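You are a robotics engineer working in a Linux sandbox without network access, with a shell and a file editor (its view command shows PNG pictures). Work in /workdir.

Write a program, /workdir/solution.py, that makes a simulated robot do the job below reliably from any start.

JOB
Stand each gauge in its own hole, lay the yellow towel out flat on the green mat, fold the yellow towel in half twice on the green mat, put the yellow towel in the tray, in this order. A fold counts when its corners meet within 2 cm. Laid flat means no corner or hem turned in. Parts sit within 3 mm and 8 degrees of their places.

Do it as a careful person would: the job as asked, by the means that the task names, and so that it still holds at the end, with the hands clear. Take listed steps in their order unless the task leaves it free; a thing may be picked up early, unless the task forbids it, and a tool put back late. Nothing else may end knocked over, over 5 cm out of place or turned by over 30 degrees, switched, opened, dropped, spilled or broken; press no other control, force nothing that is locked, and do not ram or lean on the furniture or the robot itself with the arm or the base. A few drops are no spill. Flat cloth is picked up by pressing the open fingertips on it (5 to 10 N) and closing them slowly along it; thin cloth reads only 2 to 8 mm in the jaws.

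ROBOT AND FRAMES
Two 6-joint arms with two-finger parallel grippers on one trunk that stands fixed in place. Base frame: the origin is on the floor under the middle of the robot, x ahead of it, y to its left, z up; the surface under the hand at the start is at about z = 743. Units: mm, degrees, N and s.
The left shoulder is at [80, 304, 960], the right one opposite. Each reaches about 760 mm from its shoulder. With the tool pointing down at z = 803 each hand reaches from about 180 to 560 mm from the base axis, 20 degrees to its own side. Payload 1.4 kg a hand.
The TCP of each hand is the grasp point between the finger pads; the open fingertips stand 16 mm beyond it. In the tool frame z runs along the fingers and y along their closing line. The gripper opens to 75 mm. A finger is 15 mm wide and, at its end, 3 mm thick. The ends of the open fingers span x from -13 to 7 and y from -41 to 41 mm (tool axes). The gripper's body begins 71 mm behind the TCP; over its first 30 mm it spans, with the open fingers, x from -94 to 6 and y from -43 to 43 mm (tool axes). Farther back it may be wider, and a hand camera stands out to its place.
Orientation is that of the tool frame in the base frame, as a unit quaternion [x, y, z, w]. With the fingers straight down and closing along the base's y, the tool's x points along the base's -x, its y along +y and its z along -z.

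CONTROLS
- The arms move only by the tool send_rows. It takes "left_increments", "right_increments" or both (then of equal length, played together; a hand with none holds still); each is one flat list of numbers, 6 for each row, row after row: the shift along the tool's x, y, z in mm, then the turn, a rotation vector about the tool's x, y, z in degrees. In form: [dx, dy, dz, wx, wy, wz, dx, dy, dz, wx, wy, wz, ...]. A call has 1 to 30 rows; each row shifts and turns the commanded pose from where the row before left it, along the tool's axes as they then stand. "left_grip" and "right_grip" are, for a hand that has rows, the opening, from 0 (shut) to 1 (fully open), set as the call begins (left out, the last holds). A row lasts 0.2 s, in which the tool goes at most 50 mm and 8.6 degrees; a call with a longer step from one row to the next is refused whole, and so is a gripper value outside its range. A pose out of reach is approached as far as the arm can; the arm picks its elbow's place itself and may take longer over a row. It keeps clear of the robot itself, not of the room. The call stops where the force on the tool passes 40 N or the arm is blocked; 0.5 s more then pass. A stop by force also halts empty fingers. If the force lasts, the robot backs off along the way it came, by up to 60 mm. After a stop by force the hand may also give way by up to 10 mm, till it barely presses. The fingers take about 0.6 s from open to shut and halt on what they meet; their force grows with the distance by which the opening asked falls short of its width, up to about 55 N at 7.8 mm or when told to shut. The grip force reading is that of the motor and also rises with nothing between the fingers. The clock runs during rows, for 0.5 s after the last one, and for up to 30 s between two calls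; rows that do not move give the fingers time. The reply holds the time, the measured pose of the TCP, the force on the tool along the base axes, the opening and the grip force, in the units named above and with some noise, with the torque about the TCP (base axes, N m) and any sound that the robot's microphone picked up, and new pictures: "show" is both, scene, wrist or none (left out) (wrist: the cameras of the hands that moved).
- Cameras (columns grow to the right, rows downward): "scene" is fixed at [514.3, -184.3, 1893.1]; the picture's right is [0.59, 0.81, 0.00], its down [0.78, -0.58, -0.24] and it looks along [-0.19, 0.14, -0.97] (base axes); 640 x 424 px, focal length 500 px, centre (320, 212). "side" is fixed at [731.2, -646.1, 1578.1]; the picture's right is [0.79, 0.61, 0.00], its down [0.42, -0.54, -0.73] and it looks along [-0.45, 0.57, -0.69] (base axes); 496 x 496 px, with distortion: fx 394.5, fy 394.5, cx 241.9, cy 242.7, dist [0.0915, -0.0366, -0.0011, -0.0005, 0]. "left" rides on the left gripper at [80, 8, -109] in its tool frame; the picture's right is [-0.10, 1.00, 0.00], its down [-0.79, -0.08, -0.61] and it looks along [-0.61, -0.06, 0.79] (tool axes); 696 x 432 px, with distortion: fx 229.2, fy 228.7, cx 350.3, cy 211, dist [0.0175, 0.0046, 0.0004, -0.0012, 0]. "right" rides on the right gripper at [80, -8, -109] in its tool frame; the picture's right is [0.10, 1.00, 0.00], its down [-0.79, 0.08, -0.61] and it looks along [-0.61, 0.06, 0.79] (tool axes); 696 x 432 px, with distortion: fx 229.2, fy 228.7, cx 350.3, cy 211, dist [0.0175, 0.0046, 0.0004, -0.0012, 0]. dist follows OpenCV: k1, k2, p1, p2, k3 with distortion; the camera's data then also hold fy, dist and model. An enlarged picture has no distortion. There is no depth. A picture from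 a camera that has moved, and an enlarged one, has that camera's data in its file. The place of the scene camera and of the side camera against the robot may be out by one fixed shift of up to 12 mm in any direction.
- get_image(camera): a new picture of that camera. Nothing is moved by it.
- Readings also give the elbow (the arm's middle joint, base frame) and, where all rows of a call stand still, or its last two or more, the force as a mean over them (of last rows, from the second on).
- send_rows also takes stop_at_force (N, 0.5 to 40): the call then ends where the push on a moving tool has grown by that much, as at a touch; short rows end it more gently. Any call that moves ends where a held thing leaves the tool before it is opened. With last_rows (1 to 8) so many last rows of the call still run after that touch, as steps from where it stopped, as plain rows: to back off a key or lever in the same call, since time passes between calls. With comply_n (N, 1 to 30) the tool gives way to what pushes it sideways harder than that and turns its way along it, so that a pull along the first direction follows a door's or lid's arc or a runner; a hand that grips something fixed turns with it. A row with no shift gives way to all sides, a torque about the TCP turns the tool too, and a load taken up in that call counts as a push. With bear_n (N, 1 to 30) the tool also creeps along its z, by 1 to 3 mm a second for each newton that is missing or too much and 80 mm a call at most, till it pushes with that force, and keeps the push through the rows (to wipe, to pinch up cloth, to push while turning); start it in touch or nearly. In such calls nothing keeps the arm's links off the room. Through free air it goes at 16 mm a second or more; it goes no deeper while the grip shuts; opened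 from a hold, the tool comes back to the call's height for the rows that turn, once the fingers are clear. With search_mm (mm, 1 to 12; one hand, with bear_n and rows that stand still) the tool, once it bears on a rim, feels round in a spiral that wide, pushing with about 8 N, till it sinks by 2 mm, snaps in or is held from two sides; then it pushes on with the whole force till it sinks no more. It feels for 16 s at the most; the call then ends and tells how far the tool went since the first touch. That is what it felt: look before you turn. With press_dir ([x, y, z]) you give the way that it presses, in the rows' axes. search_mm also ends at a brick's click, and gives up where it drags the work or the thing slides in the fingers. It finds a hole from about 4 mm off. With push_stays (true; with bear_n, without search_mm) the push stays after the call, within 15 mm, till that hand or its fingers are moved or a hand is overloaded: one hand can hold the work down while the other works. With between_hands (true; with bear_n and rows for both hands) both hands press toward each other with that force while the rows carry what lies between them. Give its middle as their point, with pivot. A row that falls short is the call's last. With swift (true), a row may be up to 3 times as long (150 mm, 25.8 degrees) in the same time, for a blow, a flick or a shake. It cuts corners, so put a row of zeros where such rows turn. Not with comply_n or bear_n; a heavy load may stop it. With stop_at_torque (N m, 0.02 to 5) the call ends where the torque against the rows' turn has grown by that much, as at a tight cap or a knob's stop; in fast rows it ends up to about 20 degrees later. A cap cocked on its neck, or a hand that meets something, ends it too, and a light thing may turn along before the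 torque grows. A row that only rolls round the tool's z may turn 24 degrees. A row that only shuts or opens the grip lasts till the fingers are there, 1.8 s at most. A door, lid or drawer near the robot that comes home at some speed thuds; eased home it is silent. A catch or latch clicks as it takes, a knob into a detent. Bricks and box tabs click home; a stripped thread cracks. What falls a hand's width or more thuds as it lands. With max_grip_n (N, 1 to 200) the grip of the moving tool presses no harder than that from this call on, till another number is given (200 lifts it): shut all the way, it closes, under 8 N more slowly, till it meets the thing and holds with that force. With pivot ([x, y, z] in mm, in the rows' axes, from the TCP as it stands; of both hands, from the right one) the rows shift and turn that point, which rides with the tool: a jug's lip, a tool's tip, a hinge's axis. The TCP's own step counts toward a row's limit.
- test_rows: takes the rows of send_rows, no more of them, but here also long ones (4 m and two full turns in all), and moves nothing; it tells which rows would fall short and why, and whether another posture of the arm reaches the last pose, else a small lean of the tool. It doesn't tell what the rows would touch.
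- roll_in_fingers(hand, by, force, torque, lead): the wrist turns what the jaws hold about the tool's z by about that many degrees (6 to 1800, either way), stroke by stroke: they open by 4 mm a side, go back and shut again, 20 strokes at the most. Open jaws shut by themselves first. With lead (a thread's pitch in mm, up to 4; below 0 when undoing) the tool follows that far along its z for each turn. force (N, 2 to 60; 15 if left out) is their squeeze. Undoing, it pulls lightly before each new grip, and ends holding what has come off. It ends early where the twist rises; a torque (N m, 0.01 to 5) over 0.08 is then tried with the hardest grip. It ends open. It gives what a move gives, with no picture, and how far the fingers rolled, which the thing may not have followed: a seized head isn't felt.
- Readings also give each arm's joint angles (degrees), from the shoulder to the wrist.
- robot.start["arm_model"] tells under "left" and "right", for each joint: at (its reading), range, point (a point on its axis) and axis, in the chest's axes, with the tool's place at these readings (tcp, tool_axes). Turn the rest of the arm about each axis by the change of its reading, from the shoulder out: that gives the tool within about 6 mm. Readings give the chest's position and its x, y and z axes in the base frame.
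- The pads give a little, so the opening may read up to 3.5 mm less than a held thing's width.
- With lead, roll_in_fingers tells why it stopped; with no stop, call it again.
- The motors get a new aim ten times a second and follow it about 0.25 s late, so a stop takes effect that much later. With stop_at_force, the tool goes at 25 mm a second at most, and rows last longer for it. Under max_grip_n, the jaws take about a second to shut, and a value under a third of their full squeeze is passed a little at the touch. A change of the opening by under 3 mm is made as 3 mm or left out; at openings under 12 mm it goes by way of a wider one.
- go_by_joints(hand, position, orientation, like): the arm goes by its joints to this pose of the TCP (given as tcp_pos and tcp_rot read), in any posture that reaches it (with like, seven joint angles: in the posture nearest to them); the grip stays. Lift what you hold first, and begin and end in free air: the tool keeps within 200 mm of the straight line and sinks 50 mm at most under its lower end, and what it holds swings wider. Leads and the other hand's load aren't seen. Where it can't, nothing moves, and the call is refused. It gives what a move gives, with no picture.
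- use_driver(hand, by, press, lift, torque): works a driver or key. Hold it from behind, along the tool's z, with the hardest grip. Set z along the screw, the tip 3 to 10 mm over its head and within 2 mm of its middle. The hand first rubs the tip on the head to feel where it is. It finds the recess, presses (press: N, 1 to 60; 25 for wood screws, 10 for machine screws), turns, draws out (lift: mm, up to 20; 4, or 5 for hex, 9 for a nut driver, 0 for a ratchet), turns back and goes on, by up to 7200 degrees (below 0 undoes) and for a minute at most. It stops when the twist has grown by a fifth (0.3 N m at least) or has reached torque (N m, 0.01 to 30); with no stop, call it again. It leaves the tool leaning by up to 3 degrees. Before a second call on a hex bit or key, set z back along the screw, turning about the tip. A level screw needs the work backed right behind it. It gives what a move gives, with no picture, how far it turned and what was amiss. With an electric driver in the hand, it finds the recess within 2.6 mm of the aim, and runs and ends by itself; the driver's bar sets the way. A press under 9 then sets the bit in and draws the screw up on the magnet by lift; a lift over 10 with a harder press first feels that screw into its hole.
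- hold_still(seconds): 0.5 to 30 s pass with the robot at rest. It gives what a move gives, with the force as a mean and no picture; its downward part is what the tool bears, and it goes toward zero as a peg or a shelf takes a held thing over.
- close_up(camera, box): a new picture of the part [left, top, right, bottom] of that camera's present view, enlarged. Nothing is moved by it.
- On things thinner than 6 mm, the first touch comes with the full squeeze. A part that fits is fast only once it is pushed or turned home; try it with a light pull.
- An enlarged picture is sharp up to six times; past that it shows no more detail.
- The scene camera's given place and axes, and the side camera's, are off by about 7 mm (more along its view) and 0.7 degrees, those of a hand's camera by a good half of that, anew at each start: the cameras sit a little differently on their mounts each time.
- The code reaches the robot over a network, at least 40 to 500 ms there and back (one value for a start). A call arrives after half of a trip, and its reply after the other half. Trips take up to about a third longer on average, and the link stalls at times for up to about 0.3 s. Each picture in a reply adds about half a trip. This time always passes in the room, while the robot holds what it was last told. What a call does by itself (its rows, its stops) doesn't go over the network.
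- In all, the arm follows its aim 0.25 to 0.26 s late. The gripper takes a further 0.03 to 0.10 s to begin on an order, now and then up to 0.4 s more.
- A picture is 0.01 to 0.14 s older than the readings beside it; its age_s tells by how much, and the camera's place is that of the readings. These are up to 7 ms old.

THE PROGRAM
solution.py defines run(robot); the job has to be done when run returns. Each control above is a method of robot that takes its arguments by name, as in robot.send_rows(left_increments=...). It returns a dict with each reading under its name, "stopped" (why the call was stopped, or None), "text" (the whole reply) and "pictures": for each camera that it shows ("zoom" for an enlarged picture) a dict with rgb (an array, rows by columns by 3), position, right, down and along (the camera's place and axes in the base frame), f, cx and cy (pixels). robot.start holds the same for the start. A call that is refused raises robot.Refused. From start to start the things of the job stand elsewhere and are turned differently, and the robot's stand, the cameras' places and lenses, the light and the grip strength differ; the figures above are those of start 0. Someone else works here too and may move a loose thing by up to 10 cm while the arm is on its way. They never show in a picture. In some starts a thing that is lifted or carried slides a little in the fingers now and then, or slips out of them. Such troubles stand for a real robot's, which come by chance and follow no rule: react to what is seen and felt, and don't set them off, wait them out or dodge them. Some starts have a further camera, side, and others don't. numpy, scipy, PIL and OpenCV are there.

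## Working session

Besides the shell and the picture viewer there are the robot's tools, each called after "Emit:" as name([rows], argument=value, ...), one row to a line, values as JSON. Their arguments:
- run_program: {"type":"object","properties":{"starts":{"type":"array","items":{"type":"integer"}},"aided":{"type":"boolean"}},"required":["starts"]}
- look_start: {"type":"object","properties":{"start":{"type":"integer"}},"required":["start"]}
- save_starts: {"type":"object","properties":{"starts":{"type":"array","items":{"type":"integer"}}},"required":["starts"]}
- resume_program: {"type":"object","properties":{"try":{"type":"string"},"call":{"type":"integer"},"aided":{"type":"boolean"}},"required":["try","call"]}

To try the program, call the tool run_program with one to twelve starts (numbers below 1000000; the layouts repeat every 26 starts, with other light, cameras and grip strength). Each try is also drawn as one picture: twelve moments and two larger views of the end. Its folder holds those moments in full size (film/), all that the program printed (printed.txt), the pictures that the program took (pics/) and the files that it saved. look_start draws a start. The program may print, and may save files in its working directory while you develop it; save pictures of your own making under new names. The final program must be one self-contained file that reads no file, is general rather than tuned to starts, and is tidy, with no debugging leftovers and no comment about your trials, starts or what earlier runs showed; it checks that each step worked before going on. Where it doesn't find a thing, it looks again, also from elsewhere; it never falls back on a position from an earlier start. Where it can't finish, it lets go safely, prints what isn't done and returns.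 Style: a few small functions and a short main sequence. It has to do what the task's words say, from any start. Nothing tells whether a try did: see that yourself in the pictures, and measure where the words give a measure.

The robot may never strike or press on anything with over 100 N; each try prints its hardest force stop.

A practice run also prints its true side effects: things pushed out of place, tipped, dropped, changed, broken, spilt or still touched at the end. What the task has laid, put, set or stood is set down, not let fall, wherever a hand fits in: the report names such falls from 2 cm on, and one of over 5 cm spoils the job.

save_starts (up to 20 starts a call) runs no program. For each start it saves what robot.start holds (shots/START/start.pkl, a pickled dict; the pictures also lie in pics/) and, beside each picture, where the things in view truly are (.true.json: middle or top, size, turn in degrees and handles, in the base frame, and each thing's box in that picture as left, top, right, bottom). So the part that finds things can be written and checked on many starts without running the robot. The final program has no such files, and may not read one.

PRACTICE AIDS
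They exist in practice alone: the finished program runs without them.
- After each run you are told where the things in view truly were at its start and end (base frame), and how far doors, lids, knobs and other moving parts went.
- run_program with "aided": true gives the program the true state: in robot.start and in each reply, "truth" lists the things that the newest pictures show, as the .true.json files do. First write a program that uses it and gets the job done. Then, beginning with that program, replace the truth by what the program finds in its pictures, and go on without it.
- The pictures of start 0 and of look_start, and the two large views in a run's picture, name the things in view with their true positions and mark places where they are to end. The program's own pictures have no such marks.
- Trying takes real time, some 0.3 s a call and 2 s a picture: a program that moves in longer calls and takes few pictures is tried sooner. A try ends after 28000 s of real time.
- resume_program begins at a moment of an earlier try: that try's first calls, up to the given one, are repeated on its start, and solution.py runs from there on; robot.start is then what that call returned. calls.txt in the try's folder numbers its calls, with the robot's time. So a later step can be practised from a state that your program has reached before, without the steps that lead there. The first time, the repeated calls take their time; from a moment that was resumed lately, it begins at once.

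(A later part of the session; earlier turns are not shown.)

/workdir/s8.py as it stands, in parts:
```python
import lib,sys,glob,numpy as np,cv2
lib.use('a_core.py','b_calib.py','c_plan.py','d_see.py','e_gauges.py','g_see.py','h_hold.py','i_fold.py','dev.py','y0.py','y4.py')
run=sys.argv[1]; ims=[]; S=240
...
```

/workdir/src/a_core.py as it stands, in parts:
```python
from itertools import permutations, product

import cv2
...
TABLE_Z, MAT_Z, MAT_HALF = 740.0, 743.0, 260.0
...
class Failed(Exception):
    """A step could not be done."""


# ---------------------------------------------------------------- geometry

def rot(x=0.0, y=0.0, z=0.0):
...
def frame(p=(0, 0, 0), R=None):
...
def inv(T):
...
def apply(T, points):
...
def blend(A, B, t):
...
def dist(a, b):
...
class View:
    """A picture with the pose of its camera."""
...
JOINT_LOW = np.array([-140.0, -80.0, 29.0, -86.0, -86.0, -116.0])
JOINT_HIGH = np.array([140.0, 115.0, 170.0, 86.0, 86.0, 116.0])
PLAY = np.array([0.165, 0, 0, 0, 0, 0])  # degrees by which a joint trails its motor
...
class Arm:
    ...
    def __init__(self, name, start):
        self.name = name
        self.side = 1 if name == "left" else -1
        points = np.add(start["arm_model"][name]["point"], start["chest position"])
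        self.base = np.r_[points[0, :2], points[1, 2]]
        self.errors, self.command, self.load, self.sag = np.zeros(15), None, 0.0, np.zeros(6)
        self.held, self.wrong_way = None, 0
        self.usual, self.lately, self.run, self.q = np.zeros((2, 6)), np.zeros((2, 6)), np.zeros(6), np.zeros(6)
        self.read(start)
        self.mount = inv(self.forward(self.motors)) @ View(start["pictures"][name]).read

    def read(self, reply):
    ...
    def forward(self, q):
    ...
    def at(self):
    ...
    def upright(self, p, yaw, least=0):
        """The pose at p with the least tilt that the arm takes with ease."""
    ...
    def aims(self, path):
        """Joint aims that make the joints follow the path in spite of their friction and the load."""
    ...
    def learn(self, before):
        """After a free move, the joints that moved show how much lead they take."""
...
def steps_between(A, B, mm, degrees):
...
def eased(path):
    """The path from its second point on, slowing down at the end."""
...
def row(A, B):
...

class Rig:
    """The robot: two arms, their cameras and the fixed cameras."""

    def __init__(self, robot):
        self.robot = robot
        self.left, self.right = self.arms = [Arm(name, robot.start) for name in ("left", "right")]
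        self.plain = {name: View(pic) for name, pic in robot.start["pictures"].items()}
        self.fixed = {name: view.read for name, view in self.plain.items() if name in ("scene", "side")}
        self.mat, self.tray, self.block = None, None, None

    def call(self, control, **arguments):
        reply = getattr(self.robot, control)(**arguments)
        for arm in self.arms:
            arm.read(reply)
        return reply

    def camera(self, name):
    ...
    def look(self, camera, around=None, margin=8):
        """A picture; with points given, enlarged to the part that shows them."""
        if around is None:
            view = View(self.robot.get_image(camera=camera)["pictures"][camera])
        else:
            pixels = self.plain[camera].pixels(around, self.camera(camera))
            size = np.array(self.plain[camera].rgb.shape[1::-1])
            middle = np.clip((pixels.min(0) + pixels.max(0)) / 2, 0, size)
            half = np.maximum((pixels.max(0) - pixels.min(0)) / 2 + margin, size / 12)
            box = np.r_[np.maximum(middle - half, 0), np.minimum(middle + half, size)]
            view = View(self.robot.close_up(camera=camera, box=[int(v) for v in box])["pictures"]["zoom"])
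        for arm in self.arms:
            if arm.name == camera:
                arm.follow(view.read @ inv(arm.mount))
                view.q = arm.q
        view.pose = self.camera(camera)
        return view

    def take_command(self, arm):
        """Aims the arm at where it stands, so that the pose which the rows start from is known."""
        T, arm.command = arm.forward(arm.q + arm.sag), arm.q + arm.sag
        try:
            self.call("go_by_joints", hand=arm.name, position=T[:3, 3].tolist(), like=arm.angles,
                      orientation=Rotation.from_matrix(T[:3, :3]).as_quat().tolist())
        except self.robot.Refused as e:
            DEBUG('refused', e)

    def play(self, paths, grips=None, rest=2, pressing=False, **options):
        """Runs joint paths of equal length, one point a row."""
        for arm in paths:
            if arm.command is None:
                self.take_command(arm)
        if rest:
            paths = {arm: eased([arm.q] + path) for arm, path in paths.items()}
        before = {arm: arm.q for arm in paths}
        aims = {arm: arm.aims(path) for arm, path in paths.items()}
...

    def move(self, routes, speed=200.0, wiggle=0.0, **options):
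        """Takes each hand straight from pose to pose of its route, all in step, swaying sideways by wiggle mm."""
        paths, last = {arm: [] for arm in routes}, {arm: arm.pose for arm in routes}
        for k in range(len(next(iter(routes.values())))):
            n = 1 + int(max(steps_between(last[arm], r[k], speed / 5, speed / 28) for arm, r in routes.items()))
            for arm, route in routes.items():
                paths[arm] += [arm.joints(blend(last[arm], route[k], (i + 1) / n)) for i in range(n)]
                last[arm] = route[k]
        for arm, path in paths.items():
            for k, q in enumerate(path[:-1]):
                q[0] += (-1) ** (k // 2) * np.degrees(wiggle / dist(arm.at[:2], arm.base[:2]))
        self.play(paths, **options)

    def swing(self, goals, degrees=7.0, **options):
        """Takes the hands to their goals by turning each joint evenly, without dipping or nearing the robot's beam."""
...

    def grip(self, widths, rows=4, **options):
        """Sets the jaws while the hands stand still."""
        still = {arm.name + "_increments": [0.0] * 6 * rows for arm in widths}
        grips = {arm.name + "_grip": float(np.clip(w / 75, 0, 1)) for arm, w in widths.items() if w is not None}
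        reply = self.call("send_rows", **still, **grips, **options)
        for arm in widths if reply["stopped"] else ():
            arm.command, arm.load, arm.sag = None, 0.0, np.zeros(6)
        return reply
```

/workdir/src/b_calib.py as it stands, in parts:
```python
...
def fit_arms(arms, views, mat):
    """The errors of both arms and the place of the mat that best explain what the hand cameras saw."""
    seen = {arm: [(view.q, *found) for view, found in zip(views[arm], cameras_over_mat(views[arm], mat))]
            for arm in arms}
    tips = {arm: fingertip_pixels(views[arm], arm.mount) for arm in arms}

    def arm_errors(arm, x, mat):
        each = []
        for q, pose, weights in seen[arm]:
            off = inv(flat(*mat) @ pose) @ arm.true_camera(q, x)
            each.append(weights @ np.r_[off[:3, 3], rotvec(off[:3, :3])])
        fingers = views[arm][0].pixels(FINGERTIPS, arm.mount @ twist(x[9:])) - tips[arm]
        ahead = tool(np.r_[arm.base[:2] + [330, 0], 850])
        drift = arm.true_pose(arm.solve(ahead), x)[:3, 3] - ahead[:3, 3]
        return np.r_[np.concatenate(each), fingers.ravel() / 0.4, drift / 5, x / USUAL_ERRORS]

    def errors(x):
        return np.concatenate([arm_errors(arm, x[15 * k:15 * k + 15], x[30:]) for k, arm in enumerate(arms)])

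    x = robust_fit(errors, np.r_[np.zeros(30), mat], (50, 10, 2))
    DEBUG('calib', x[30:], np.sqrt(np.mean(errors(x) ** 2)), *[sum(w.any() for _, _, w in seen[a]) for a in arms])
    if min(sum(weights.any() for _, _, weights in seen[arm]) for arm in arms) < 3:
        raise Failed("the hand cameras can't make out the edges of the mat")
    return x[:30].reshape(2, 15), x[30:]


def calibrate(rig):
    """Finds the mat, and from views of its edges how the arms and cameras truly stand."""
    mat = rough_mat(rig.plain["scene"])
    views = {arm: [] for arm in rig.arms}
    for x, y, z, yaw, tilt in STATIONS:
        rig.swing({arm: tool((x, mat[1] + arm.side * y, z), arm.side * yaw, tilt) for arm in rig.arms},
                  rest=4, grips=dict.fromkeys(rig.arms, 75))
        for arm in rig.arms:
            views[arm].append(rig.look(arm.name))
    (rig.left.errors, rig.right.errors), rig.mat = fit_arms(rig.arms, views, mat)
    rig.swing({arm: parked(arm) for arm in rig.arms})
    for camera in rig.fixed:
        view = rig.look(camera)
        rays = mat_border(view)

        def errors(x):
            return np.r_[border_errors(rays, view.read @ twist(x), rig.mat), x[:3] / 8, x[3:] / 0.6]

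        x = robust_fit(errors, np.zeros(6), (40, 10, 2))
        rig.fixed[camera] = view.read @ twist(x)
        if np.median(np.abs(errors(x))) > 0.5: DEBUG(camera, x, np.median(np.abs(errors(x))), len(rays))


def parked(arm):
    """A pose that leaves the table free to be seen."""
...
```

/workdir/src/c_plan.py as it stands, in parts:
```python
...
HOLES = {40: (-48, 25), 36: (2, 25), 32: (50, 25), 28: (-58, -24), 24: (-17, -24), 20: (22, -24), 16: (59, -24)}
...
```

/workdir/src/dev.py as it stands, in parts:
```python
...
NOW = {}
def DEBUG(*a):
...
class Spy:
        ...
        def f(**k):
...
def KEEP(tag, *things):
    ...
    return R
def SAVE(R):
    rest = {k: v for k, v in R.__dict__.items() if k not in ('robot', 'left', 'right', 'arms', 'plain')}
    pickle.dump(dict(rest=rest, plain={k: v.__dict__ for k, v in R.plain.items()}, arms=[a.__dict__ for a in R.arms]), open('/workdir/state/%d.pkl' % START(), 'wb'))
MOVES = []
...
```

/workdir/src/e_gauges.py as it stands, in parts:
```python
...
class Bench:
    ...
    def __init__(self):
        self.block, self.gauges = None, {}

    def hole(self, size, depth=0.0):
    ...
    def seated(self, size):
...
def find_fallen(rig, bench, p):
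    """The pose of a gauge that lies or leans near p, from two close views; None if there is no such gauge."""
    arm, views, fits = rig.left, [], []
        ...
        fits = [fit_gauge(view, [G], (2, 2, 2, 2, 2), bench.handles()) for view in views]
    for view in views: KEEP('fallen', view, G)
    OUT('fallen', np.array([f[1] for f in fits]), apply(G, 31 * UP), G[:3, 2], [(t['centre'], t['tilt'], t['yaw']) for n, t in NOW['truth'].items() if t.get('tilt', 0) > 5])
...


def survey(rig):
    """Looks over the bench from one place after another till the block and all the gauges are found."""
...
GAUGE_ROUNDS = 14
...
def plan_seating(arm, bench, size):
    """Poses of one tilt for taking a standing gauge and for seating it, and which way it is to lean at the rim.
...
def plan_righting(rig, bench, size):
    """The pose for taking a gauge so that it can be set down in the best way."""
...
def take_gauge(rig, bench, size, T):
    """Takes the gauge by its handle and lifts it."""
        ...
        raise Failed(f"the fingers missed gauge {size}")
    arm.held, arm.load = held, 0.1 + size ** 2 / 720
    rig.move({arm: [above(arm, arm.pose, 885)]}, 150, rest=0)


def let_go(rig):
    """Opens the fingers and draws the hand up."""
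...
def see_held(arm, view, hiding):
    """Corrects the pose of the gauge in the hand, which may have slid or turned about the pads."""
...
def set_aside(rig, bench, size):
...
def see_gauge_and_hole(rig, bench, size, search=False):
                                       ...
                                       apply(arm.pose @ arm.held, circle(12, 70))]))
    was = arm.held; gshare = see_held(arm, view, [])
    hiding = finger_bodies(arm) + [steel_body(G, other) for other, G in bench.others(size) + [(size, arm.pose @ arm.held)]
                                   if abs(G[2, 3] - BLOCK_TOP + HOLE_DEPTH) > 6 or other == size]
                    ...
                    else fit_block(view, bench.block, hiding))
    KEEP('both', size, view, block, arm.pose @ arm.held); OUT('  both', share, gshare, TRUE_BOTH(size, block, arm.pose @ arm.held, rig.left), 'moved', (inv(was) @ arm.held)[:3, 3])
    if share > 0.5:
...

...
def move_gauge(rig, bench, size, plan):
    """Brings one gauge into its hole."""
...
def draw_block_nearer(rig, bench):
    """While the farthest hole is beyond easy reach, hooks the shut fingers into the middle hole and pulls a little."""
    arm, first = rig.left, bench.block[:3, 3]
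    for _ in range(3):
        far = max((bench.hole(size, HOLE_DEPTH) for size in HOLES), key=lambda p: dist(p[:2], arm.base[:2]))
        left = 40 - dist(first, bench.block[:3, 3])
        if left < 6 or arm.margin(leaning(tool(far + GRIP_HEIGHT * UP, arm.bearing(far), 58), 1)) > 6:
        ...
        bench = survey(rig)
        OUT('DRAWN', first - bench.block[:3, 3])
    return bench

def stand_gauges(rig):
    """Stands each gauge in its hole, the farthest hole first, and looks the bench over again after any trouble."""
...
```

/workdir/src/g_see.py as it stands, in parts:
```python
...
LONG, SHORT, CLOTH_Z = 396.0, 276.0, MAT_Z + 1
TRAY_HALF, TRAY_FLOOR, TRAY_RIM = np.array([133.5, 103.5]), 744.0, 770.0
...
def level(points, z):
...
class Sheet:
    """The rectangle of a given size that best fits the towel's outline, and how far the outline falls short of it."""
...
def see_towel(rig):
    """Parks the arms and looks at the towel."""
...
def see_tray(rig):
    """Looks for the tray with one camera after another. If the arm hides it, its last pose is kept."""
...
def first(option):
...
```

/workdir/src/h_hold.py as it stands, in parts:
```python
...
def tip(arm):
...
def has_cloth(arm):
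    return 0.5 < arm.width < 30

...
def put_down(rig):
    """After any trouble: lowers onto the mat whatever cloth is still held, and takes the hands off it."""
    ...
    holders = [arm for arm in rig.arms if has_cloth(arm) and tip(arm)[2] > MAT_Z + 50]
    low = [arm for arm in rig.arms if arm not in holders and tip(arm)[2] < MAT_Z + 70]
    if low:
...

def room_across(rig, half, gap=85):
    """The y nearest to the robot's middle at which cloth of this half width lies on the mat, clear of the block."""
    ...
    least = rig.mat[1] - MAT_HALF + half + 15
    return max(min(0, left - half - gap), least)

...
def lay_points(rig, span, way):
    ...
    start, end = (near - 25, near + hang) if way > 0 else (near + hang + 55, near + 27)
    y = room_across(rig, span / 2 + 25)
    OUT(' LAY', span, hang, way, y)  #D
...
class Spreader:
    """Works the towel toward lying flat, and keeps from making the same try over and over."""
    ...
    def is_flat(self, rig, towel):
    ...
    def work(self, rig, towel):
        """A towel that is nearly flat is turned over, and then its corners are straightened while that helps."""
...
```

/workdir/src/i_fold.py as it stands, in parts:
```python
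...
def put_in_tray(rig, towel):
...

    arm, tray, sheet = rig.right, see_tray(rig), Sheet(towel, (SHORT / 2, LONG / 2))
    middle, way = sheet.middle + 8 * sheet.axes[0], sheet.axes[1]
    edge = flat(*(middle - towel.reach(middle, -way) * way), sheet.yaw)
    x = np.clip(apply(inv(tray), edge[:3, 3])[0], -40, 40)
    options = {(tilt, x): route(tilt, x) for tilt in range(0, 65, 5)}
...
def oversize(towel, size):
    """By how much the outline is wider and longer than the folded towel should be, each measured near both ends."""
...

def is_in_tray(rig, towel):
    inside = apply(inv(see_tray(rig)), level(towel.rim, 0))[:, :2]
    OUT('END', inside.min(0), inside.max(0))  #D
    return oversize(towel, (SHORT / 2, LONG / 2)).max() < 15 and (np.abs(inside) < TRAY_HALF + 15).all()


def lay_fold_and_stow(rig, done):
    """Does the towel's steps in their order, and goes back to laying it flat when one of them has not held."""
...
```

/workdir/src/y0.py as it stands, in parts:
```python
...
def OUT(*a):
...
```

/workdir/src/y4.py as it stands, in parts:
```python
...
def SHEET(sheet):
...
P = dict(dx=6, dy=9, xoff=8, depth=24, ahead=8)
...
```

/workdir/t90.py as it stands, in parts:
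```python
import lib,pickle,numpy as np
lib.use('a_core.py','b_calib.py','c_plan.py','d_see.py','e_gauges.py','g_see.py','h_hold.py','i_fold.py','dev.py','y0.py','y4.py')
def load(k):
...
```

```bash
cd /workdir && cp -r src src_ctx16 && cat > ed1.py <<'EOF'
def sub(f, a, b, n=1):
    s = open('src/' + f).read()
    assert s.count(a) >= 1, (f, a)
    assert n == 0 or s.count(a) == n, (f, a, s.count(a))
    open('src/' + f, 'w').write(s.replace(a, b))
EOF
cat > ed2.py <<'EOF'
from ed1 import sub
A='a_core.py'
sub(A,'''from itertools import permutations, product
''','''"""Stands the gauges in their holes, lays the towel flat, folds it twice and puts it in the tray.

Lengths are in mm and angles in degrees. Poses are 4 x 4 matrices in the base frame."""

from contextlib import suppress
from itertools import permutations, product
''')
sub(A,'''        self.held, self.wrong_way = None, 0
''','''        self.held, self.shut, self.wrong_way = None, False, 0
''')
sub(A,'''    def call(self, control, **arguments):
        reply = getattr(self.robot, control)(**arguments)
        for arm in self.arms:
            arm.read(reply)
        return reply
''','''    def ask(self, control, **arguments):
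        try:
            return getattr(self.robot, control)(**arguments)
        except self.robot.Refused as refusal:
            DEBUG('refused', refusal)  #D
            raise Failed(f"{control} was refused: {refusal}") from None

    def call(self, control, **arguments):
        """Runs a control that moves the arms, and takes in their readings."""
        reply = self.ask(control, **arguments)
        for arm in self.arms:
            arm.read(reply)
            arm.shut = arguments.get(arm.name + "_grip", not arm.shut) == 0
        return reply
''')
sub(A,'View(self.robot.get_image(camera=camera)["pictures"][camera])','View(self.ask("get_image", camera=camera)["pictures"][camera])')
sub(A,'View(self.robot.close_up(camera=camera, box=[int(v) for v in box])["pictures"]["zoom"])','View(self.ask("close_up", camera=camera, box=[int(v) for v in box])["pictures"]["zoom"])')
sub(A,'''        T, arm.command = arm.forward(arm.q + arm.sag), arm.q + arm.sag
        try:
            self.call("go_by_joints", hand=arm.name, position=T[:3, 3].tolist(), like=arm.angles,
                      orientation=Rotation.from_matrix(T[:3, :3]).as_quat().tolist())
        except self.robot.Refused as e:
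            DEBUG('refused', e)
''','''        arm.q = np.clip(arm.q, arm.motors - PLAY, arm.motors + PLAY)
        T, arm.command = arm.forward(arm.q + arm.sag), arm.q + arm.sag
        with suppress(Failed):
            self.call("go_by_joints", hand=arm.name, position=T[:3, 3].tolist(), like=arm.angles,
                      orientation=Rotation.from_matrix(T[:3, :3]).as_quat().tolist())
''')
s=open('src/'+A).read()
i=s.index('    def play(self'); j=s.index('    def move(self')
s=s[:i]+'''    def send(self, aims, rest, options):
        """Sends the arms' joint aims as rows, with so many still ones at the end."""
        rows = {arm: [] for arm in aims}
        for k in range(len(next(iter(aims.values()))) - 1):
            ends = {arm: (arm.forward(q[k]), arm.forward(q[k + 1])) for arm, q in aims.items()}
            n = 1 + int(max(steps_between(A, B, 49, 8.4) for A, B in ends.values()))
            for arm, (A, B) in ends.items():
                rows[arm] += [row(blend(A, B, i / n), blend(A, B, (i + 1) / n)) for i in range(n)]
        for arm in aims:
            rows[arm] += [[0.0] * 6] * rest
        for k in range(0, len(next(iter(rows.values()))), 30):
            part = {arm.name + "_increments": sum(r[k:k + 30], []) for arm, r in rows.items()}
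            stopped = self.call("send_rows", **part, **options)["stopped"]
            if stopped:
                raise Failed(stopped)

    def play(self, paths, grips=None, rest=2, pressing=False, **options):
        """Runs joint paths of equal length, one point a row, and checks that the arms got to their ends."""
        for arm in paths:
            if arm.command is None:
                self.take_command(arm)
        if rest:
            paths = {arm: eased([arm.q] + path) for arm, path in paths.items()}
        before = {arm: arm.q for arm in paths}
        try:
            self.send({arm: arm.aims(path) for arm, path in paths.items()}, rest, {**options, **openings(grips or {})})
            off = {arm: np.abs(arm.q - np.clip(path[-1], JOINT_LOW, JOINT_HIGH)).max() for arm, path in paths.items()}
            if max(off.values()) > 15:
                DEBUG('held back', off.values())  #D
                raise Failed("an arm was held back")
        except Failed:
            for arm in paths:
                arm.command = None
            raise
        for arm in paths if rest and not pressing else ():
            if off[arm] < 2.5:
                arm.learn(before[arm])
            else:
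                OUT('astray', arm.name, paths[arm][-1], arm.q - paths[arm][-1])  #D
                arm.command = None

'''+s[j:]
i=s.index('    def grip(self')
s=s[:i]+'''    def grip(self, widths, rows=4, **options):
        """Sets the jaws while the hands stand still."""
        still = {arm.name + "_increments": [0.0] * 6 * rows for arm in widths}
        if self.call("send_rows", **still, **openings(widths), **options)["stopped"]:
            for arm in widths:
                arm.command, arm.load, arm.sag = None, 0.0, np.zeros(6)
'''
s=s.replace('''class Rig:
''','''def openings(widths):
    return {arm.name + "_grip": float(np.clip(width / 75, 0, 1)) for arm, width in widths.items()}


class Rig:
''')
open('src/'+A,'w').write(s)

B='b_calib.py'
sub(B,"for a in arms])\n    if min","for a in arms])  #D\n    if min")
sub(B,"len(rays))\n","len(rays))  #D\n")

E='e_gauges.py'
L=[]
for l in open('src/'+E).read().split('\n'):
    t=l.strip()
    if t.startswith(('OUT(','KEEP(','for view in views: KEEP')) and not t.endswith('#D'): l+='  #D'
    L.append(l)
open('src/'+E,'w').write('\n'.join(L))
sub(E,"    was = arm.held; gshare = see_held(arm, view, [])\n","    was = arm.held  #D\n    see_held(arm, view, [])\n")
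sub(E,"OUT('  both', share, gshare,","OUT('  both', share,")
sub(E,"arm, first = rig.left, bench.block[:3, 3]","arm, origin = rig.left, bench.block[:3, 3]")
sub(E,"left = 40 - dist(first, bench.block[:3, 3])","left = 40 - dist(origin, bench.block[:3, 3])")
sub(E,"OUT('DRAWN', first -","OUT('DRAWN', origin -")
sub(E,"self.block, self.gauges = None, {}","self.block, self.gauges, self.taken = None, {}, None")
sub(E,"    arm.held, arm.load = held, 0.1 + size ** 2 / 720\n","    bench.taken, arm.held, arm.load = size, held, 0.1 + size ** 2 / 720\n")
s=open('src/'+E).read()
i=s.index('def stand_gauges')
s=s[:i]+'''def move_gauges(rig, bench):
    """Seats the loose gauges, the farthest hole first. One that is askew or hard to take goes to a free place."""
    arm, loose = rig.left, [size for size in bench.gauges if not bench.seated(size)]
    askew = [size for size in loose if not upright(bench.gauges[size]) or bench.gauges[size][2, 3] > TABLE_Z + 6]
    OUT('SURVEY', sorted(bench.gauges), 'loose', loose, 'askew', askew)  #D
    for size in askew[:1] or sorted(loose, key=lambda size: -dist(bench.hole(size)[:2], arm.base[:2])):
        plan = None if askew else plan_seating(arm, bench, size)
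        if plan is None:
            take_gauge(rig, bench, size, plan_righting(rig, bench, size))
            set_aside(rig, bench, size)
            return
        move_gauge(rig, bench, size, plan)


def free_hand(rig, bench):
    """After any trouble: sets down a gauge that is still held, and takes the hand up."""
    arm = rig.left
    if arm.held is not None and arm.width > 9:
        set_aside(rig, bench, bench.taken)
    elif arm.held is not None or arm.at[2] < 855:
        let_go(rig)


def stand_gauges(rig):
    """Works on the gauges till a new look over the bench shows each of them in its hole."""
    bench = None
    for _ in range(GAUGE_ROUNDS):
        with suppress(Failed):
          with TELL('GTROUBLE'):  #D
            free_hand(rig, bench)
            bench = survey(rig) if bench else draw_block_nearer(rig, survey(rig))
            if len(bench.gauges) == len(HOLES) and all(map(bench.seated, HOLES)):
                rig.block = bench.block
                return
            move_gauges(rig, bench)
    free_hand(rig, bench)
    raise Failed("not all the gauges stand in their holes")
'''
open('src/'+E,'w').write(s)

H='h_hold.py'
sub(H,"    return 0.5 < arm.width < 30","    return arm.shut and 0.5 < arm.width < 30")
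sub(H,"tip(arm)[2] < MAT_Z + 70]","tip(arm)[2] < MAT_Z + 55]")
sub(H,"def room_across(rig, half, gap=85):","def room_across(rig, half):")
sub(H,"left - half - gap)","left - half - 85)")
sub(H,"y = room_across(rig, span / 2 + 25)","y = room_across(rig, max(span / 2 + 25, 165))")
I='i_fold.py'
s=open('src/'+I).read()
i=s.index('def lay_fold_and_stow')
s=s[:i].rstrip('\n')+'\n'
open('src/'+I,'w').write(s)
EOF
python3 ed2.py && cat > src/j_main.py <<'EOF'


# ---------------------------------------------------------------- the job

JOB = ("stand each gauge in its hole", "lay the towel out flat", "fold it once", "fold it again", "put it in the tray")
TOWEL_ROUNDS = 45


def lay_fold_and_stow(rig, done):
    """Does the towel's steps in their order, and goes back to laying it flat when one of them has not held."""
    spreader, steps, stage = Spreader(), (fold_first, fold_second, put_in_tray), 0
    checks = (lambda rig, towel: spreader.is_flat(rig, towel), is_halved, is_quartered, is_in_tray)
    stage = P.get('stage', 0); t0 = NOW['reply']['time']  #D
    for _ in range(TOWEL_ROUNDS):
        with suppress(Failed):
          with TELL('TROUBLE'):  #D
            put_down(rig)
            if rig.tray is None:
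                see_tray(rig)
            towel = see_towel(rig)
            if towel.open > 0.9: SHEET(Sheet(towel, (SHORT, LONG)))  #D
            if not checks[stage](rig, towel):
                if stage and P.get('once') or NOW['reply']['time'] > t0 + P.get('limit', 1e9): return  #D
                stage, spreader, done[1:] = 0, Spreader(folded=True) if stage else spreader, []
                spreader.work(rig, towel)
                continue
            done[1 + stage:] = [JOB[1 + stage]]
            OUT('DONE', ('FLAT', 'fold 1', 'fold 2', 'tray')[stage])  #D
            if stage == len(steps):
                return
            steps[stage](rig, towel)
            stage += 1
    put_down(rig)
    raise Failed("the towel would not take its shape")


def run(robot):
    rig, done = Rig(robot), []
    try:
        calibrate(rig)
        SAVE(rig)  #D
        stand_gauges(rig)
        DEBUG('gauges done'); SAVE(rig); OUT('TOWEL STAGE')  #D
        done.append(JOB[0])
        rig.swing({arm: parked(arm) for arm in rig.arms})
        lay_fold_and_stow(rig, done)
    except Failed as trouble:
        print(f"Stopped: {trouble}. Not done: {', '.join(JOB[len(done):])}.")
        with suppress(Failed):
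            rig.swing({arm: parked(arm) for arm in rig.arms})
    else:
        print("The job is done.")
EOF
grep -n "OUT(\|KEEP(\|DEBUG" src/a_core.py src/b_calib.py src/c_plan.py src/d_see.py src/e_gauges.py src/g_see.py src/h_hold.py src/i_fold.py | grep -v '#D$'
```

```text
(no output)
```

```bash
cd /workdir && cat > ed3.py <<'EOF'
from ed1 import sub
sub('a_core.py','''    """A step could not be done."""
''','''    """A step could not be done."""


TROUBLE = (Failed, ValueError, IndexError, cv2.error)  # the last three come of pictures that make no sense
''')
sub('e_gauges.py','with suppress(Failed):','with suppress(*TROUBLE):')
sub('j_main.py','''        with suppress(Failed):
          with''','''        with suppress(*TROUBLE):
          with''')
sub('j_main.py','except Failed as trouble','except TROUBLE as trouble')
I='i_fold.py'
sub(I,'''    arm, tray, sheet = rig.right, see_tray(rig), Sheet(towel, (SHORT / 2, LONG / 2))
''','''    arm, tray, sheet = rig.right, see_tray(rig), Sheet(towel, (SHORT / 2, LONG / 2))
    if within(tray, towel):
        return
''')
sub(I,'''def is_in_tray(rig, towel):
    inside = apply(inv(see_tray(rig)), level(towel.rim, 0))[:, :2]
    OUT('END', inside.min(0), inside.max(0))  #D
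    return oversize(towel, (SHORT / 2, LONG / 2)).max() < 15 and (np.abs(inside) < TRAY_HALF + 15).all()
''','''def within(tray, towel):
    rim = apply(inv(tray), level(towel.rim, 0))[:, :2]
    OUT('END', rim.min(0), rim.max(0))  #D
    return (np.abs(rim) < TRAY_HALF + 15).all()


def is_in_tray(rig, towel):
    return oversize(towel, (SHORT / 2, LONG / 2)).max() < 15 and within(see_tray(rig), towel)
''')
sub('dev.py','''def run(robot):
    spy''','''import contextlib
@contextlib.contextmanager
def TELL(tag):
    try: yield
    except Exception as e:
        import traceback
        OUT(tag, type(e).__name__, str(e)[:70], [(f.name, f.lineno) for f in traceback.extract_tb(e.__traceback__)][2:5])
        if not isinstance(e, Failed): DEBUG('ODD', repr(e)[:100], [(f.name, f.lineno) for f in traceback.extract_tb(e.__traceback__)][-3:])
        raise
job = run
def run(robot):
    spy''')
sub('dev.py',"def SAVE(R):\n","def SAVE(R):\n  with suppress(Exception):\n")
EOF
python3 ed3.py && cat > src/z0.py <<'EOF'

def main(robot):
    P['limit'] = 800
    job(robot)
EOF
cat > bt.sh <<'EOF'
#!/bin/bash
./build.sh a_core.py b_calib.py c_plan.py d_see.py e_gauges.py g_see.py h_hold.py i_fold.py j_main.py dev.py y0.py y4.py $1
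EOF
cat > final.sh <<'EOF'
#!/bin/bash
cd /workdir/src; cat a_core.py b_calib.py c_plan.py d_see.py e_gauges.py g_see.py h_hold.py i_fold.py j_main.py | grep -v '#D$' > ../final.py
cd ..; python3 -m py_compile final.py; python3 -m pyflakes final.py 2>/dev/null; grep -n "OUT\|KEEP\|DEBUG\|TELL\|P\[\|P\.get" final.py; wc final.py; awk 'length>120{print FILENAME": "FNR": "length}' final.py
EOF
chmod +x final.sh; sed -i "s/'i_fold.py','dev.py'/'i_fold.py','j_main.py','dev.py'/" t90.py; ./bt.sh z0.py; ./final.sh; python3 t92.py | awk '{print}' | sort -k12 -n | head -50 | grep -v "clear [1-9][0-9]" 
```

```text
186:SHOULDER_OUT, UPPER_ARM, FOREARM, WRIST_DROP, ELBOW_STRAIGHT = 20.0, 264.0, 252.3, 74.0, 13.76
234:        out = SHOULDER_OUT + UPPER_ARM * np.sin(a) + FOREARM * np.sin(b) - WRIST_DROP * np.sin(c)
243:        out = np.hypot(*wrist[:2]) - SHOULDER_OUT + WRIST_DROP * np.sin(pitch)
1419:    elbow = arm.base + np.r_[(SHOULDER_OUT + UPPER_ARM * toward(q[1])[1]) * toward(q[0]), UPPER_ARM * toward(q[1])[0]]
 2003 12803 95127 final.py
final.py: 720: 127
final.py: 774: 121
final.py: 796: 126
final.py: 900: 129
final.py: 965: 122
final.py: 1028: 121
final.py: 1105: 122
final.py: 1345: 123
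final.py: 1571: 124
final.py: 1674: 121
final.py: 1762: 122
final.py: 1851: 121
final.py: 1882: 125
final.py: 1883: 131
final.py: 1895: 133
final.py: 1915: 124
```

```bash
cd /workdir && python3 t92.py | sort -k13 -n | head -8
```

```text
19 -1 225 0 0 margin [-21, 7] apart 67 low 83 clear 62
19 -1 225 0 1 margin [-21, 12] apart 18 low 83 clear 62
19 -1 225 1 0 margin [7, 7] apart 56 low 83 clear 58
19 -1 355 0 0 margin [7, 7] apart 190 low 83 clear 45
19 -1 355 0 1 margin [7, 8] apart 152 low 83 clear 67
19 -1 355 1 0 margin [10, 7] apart 165 low 83 clear 45
19 1 225 0 0 margin [7, 3] apart 95 low 18 clear 19
19 1 225 0 1 margin [7, 7] apart 68 low 18 clear 19
```

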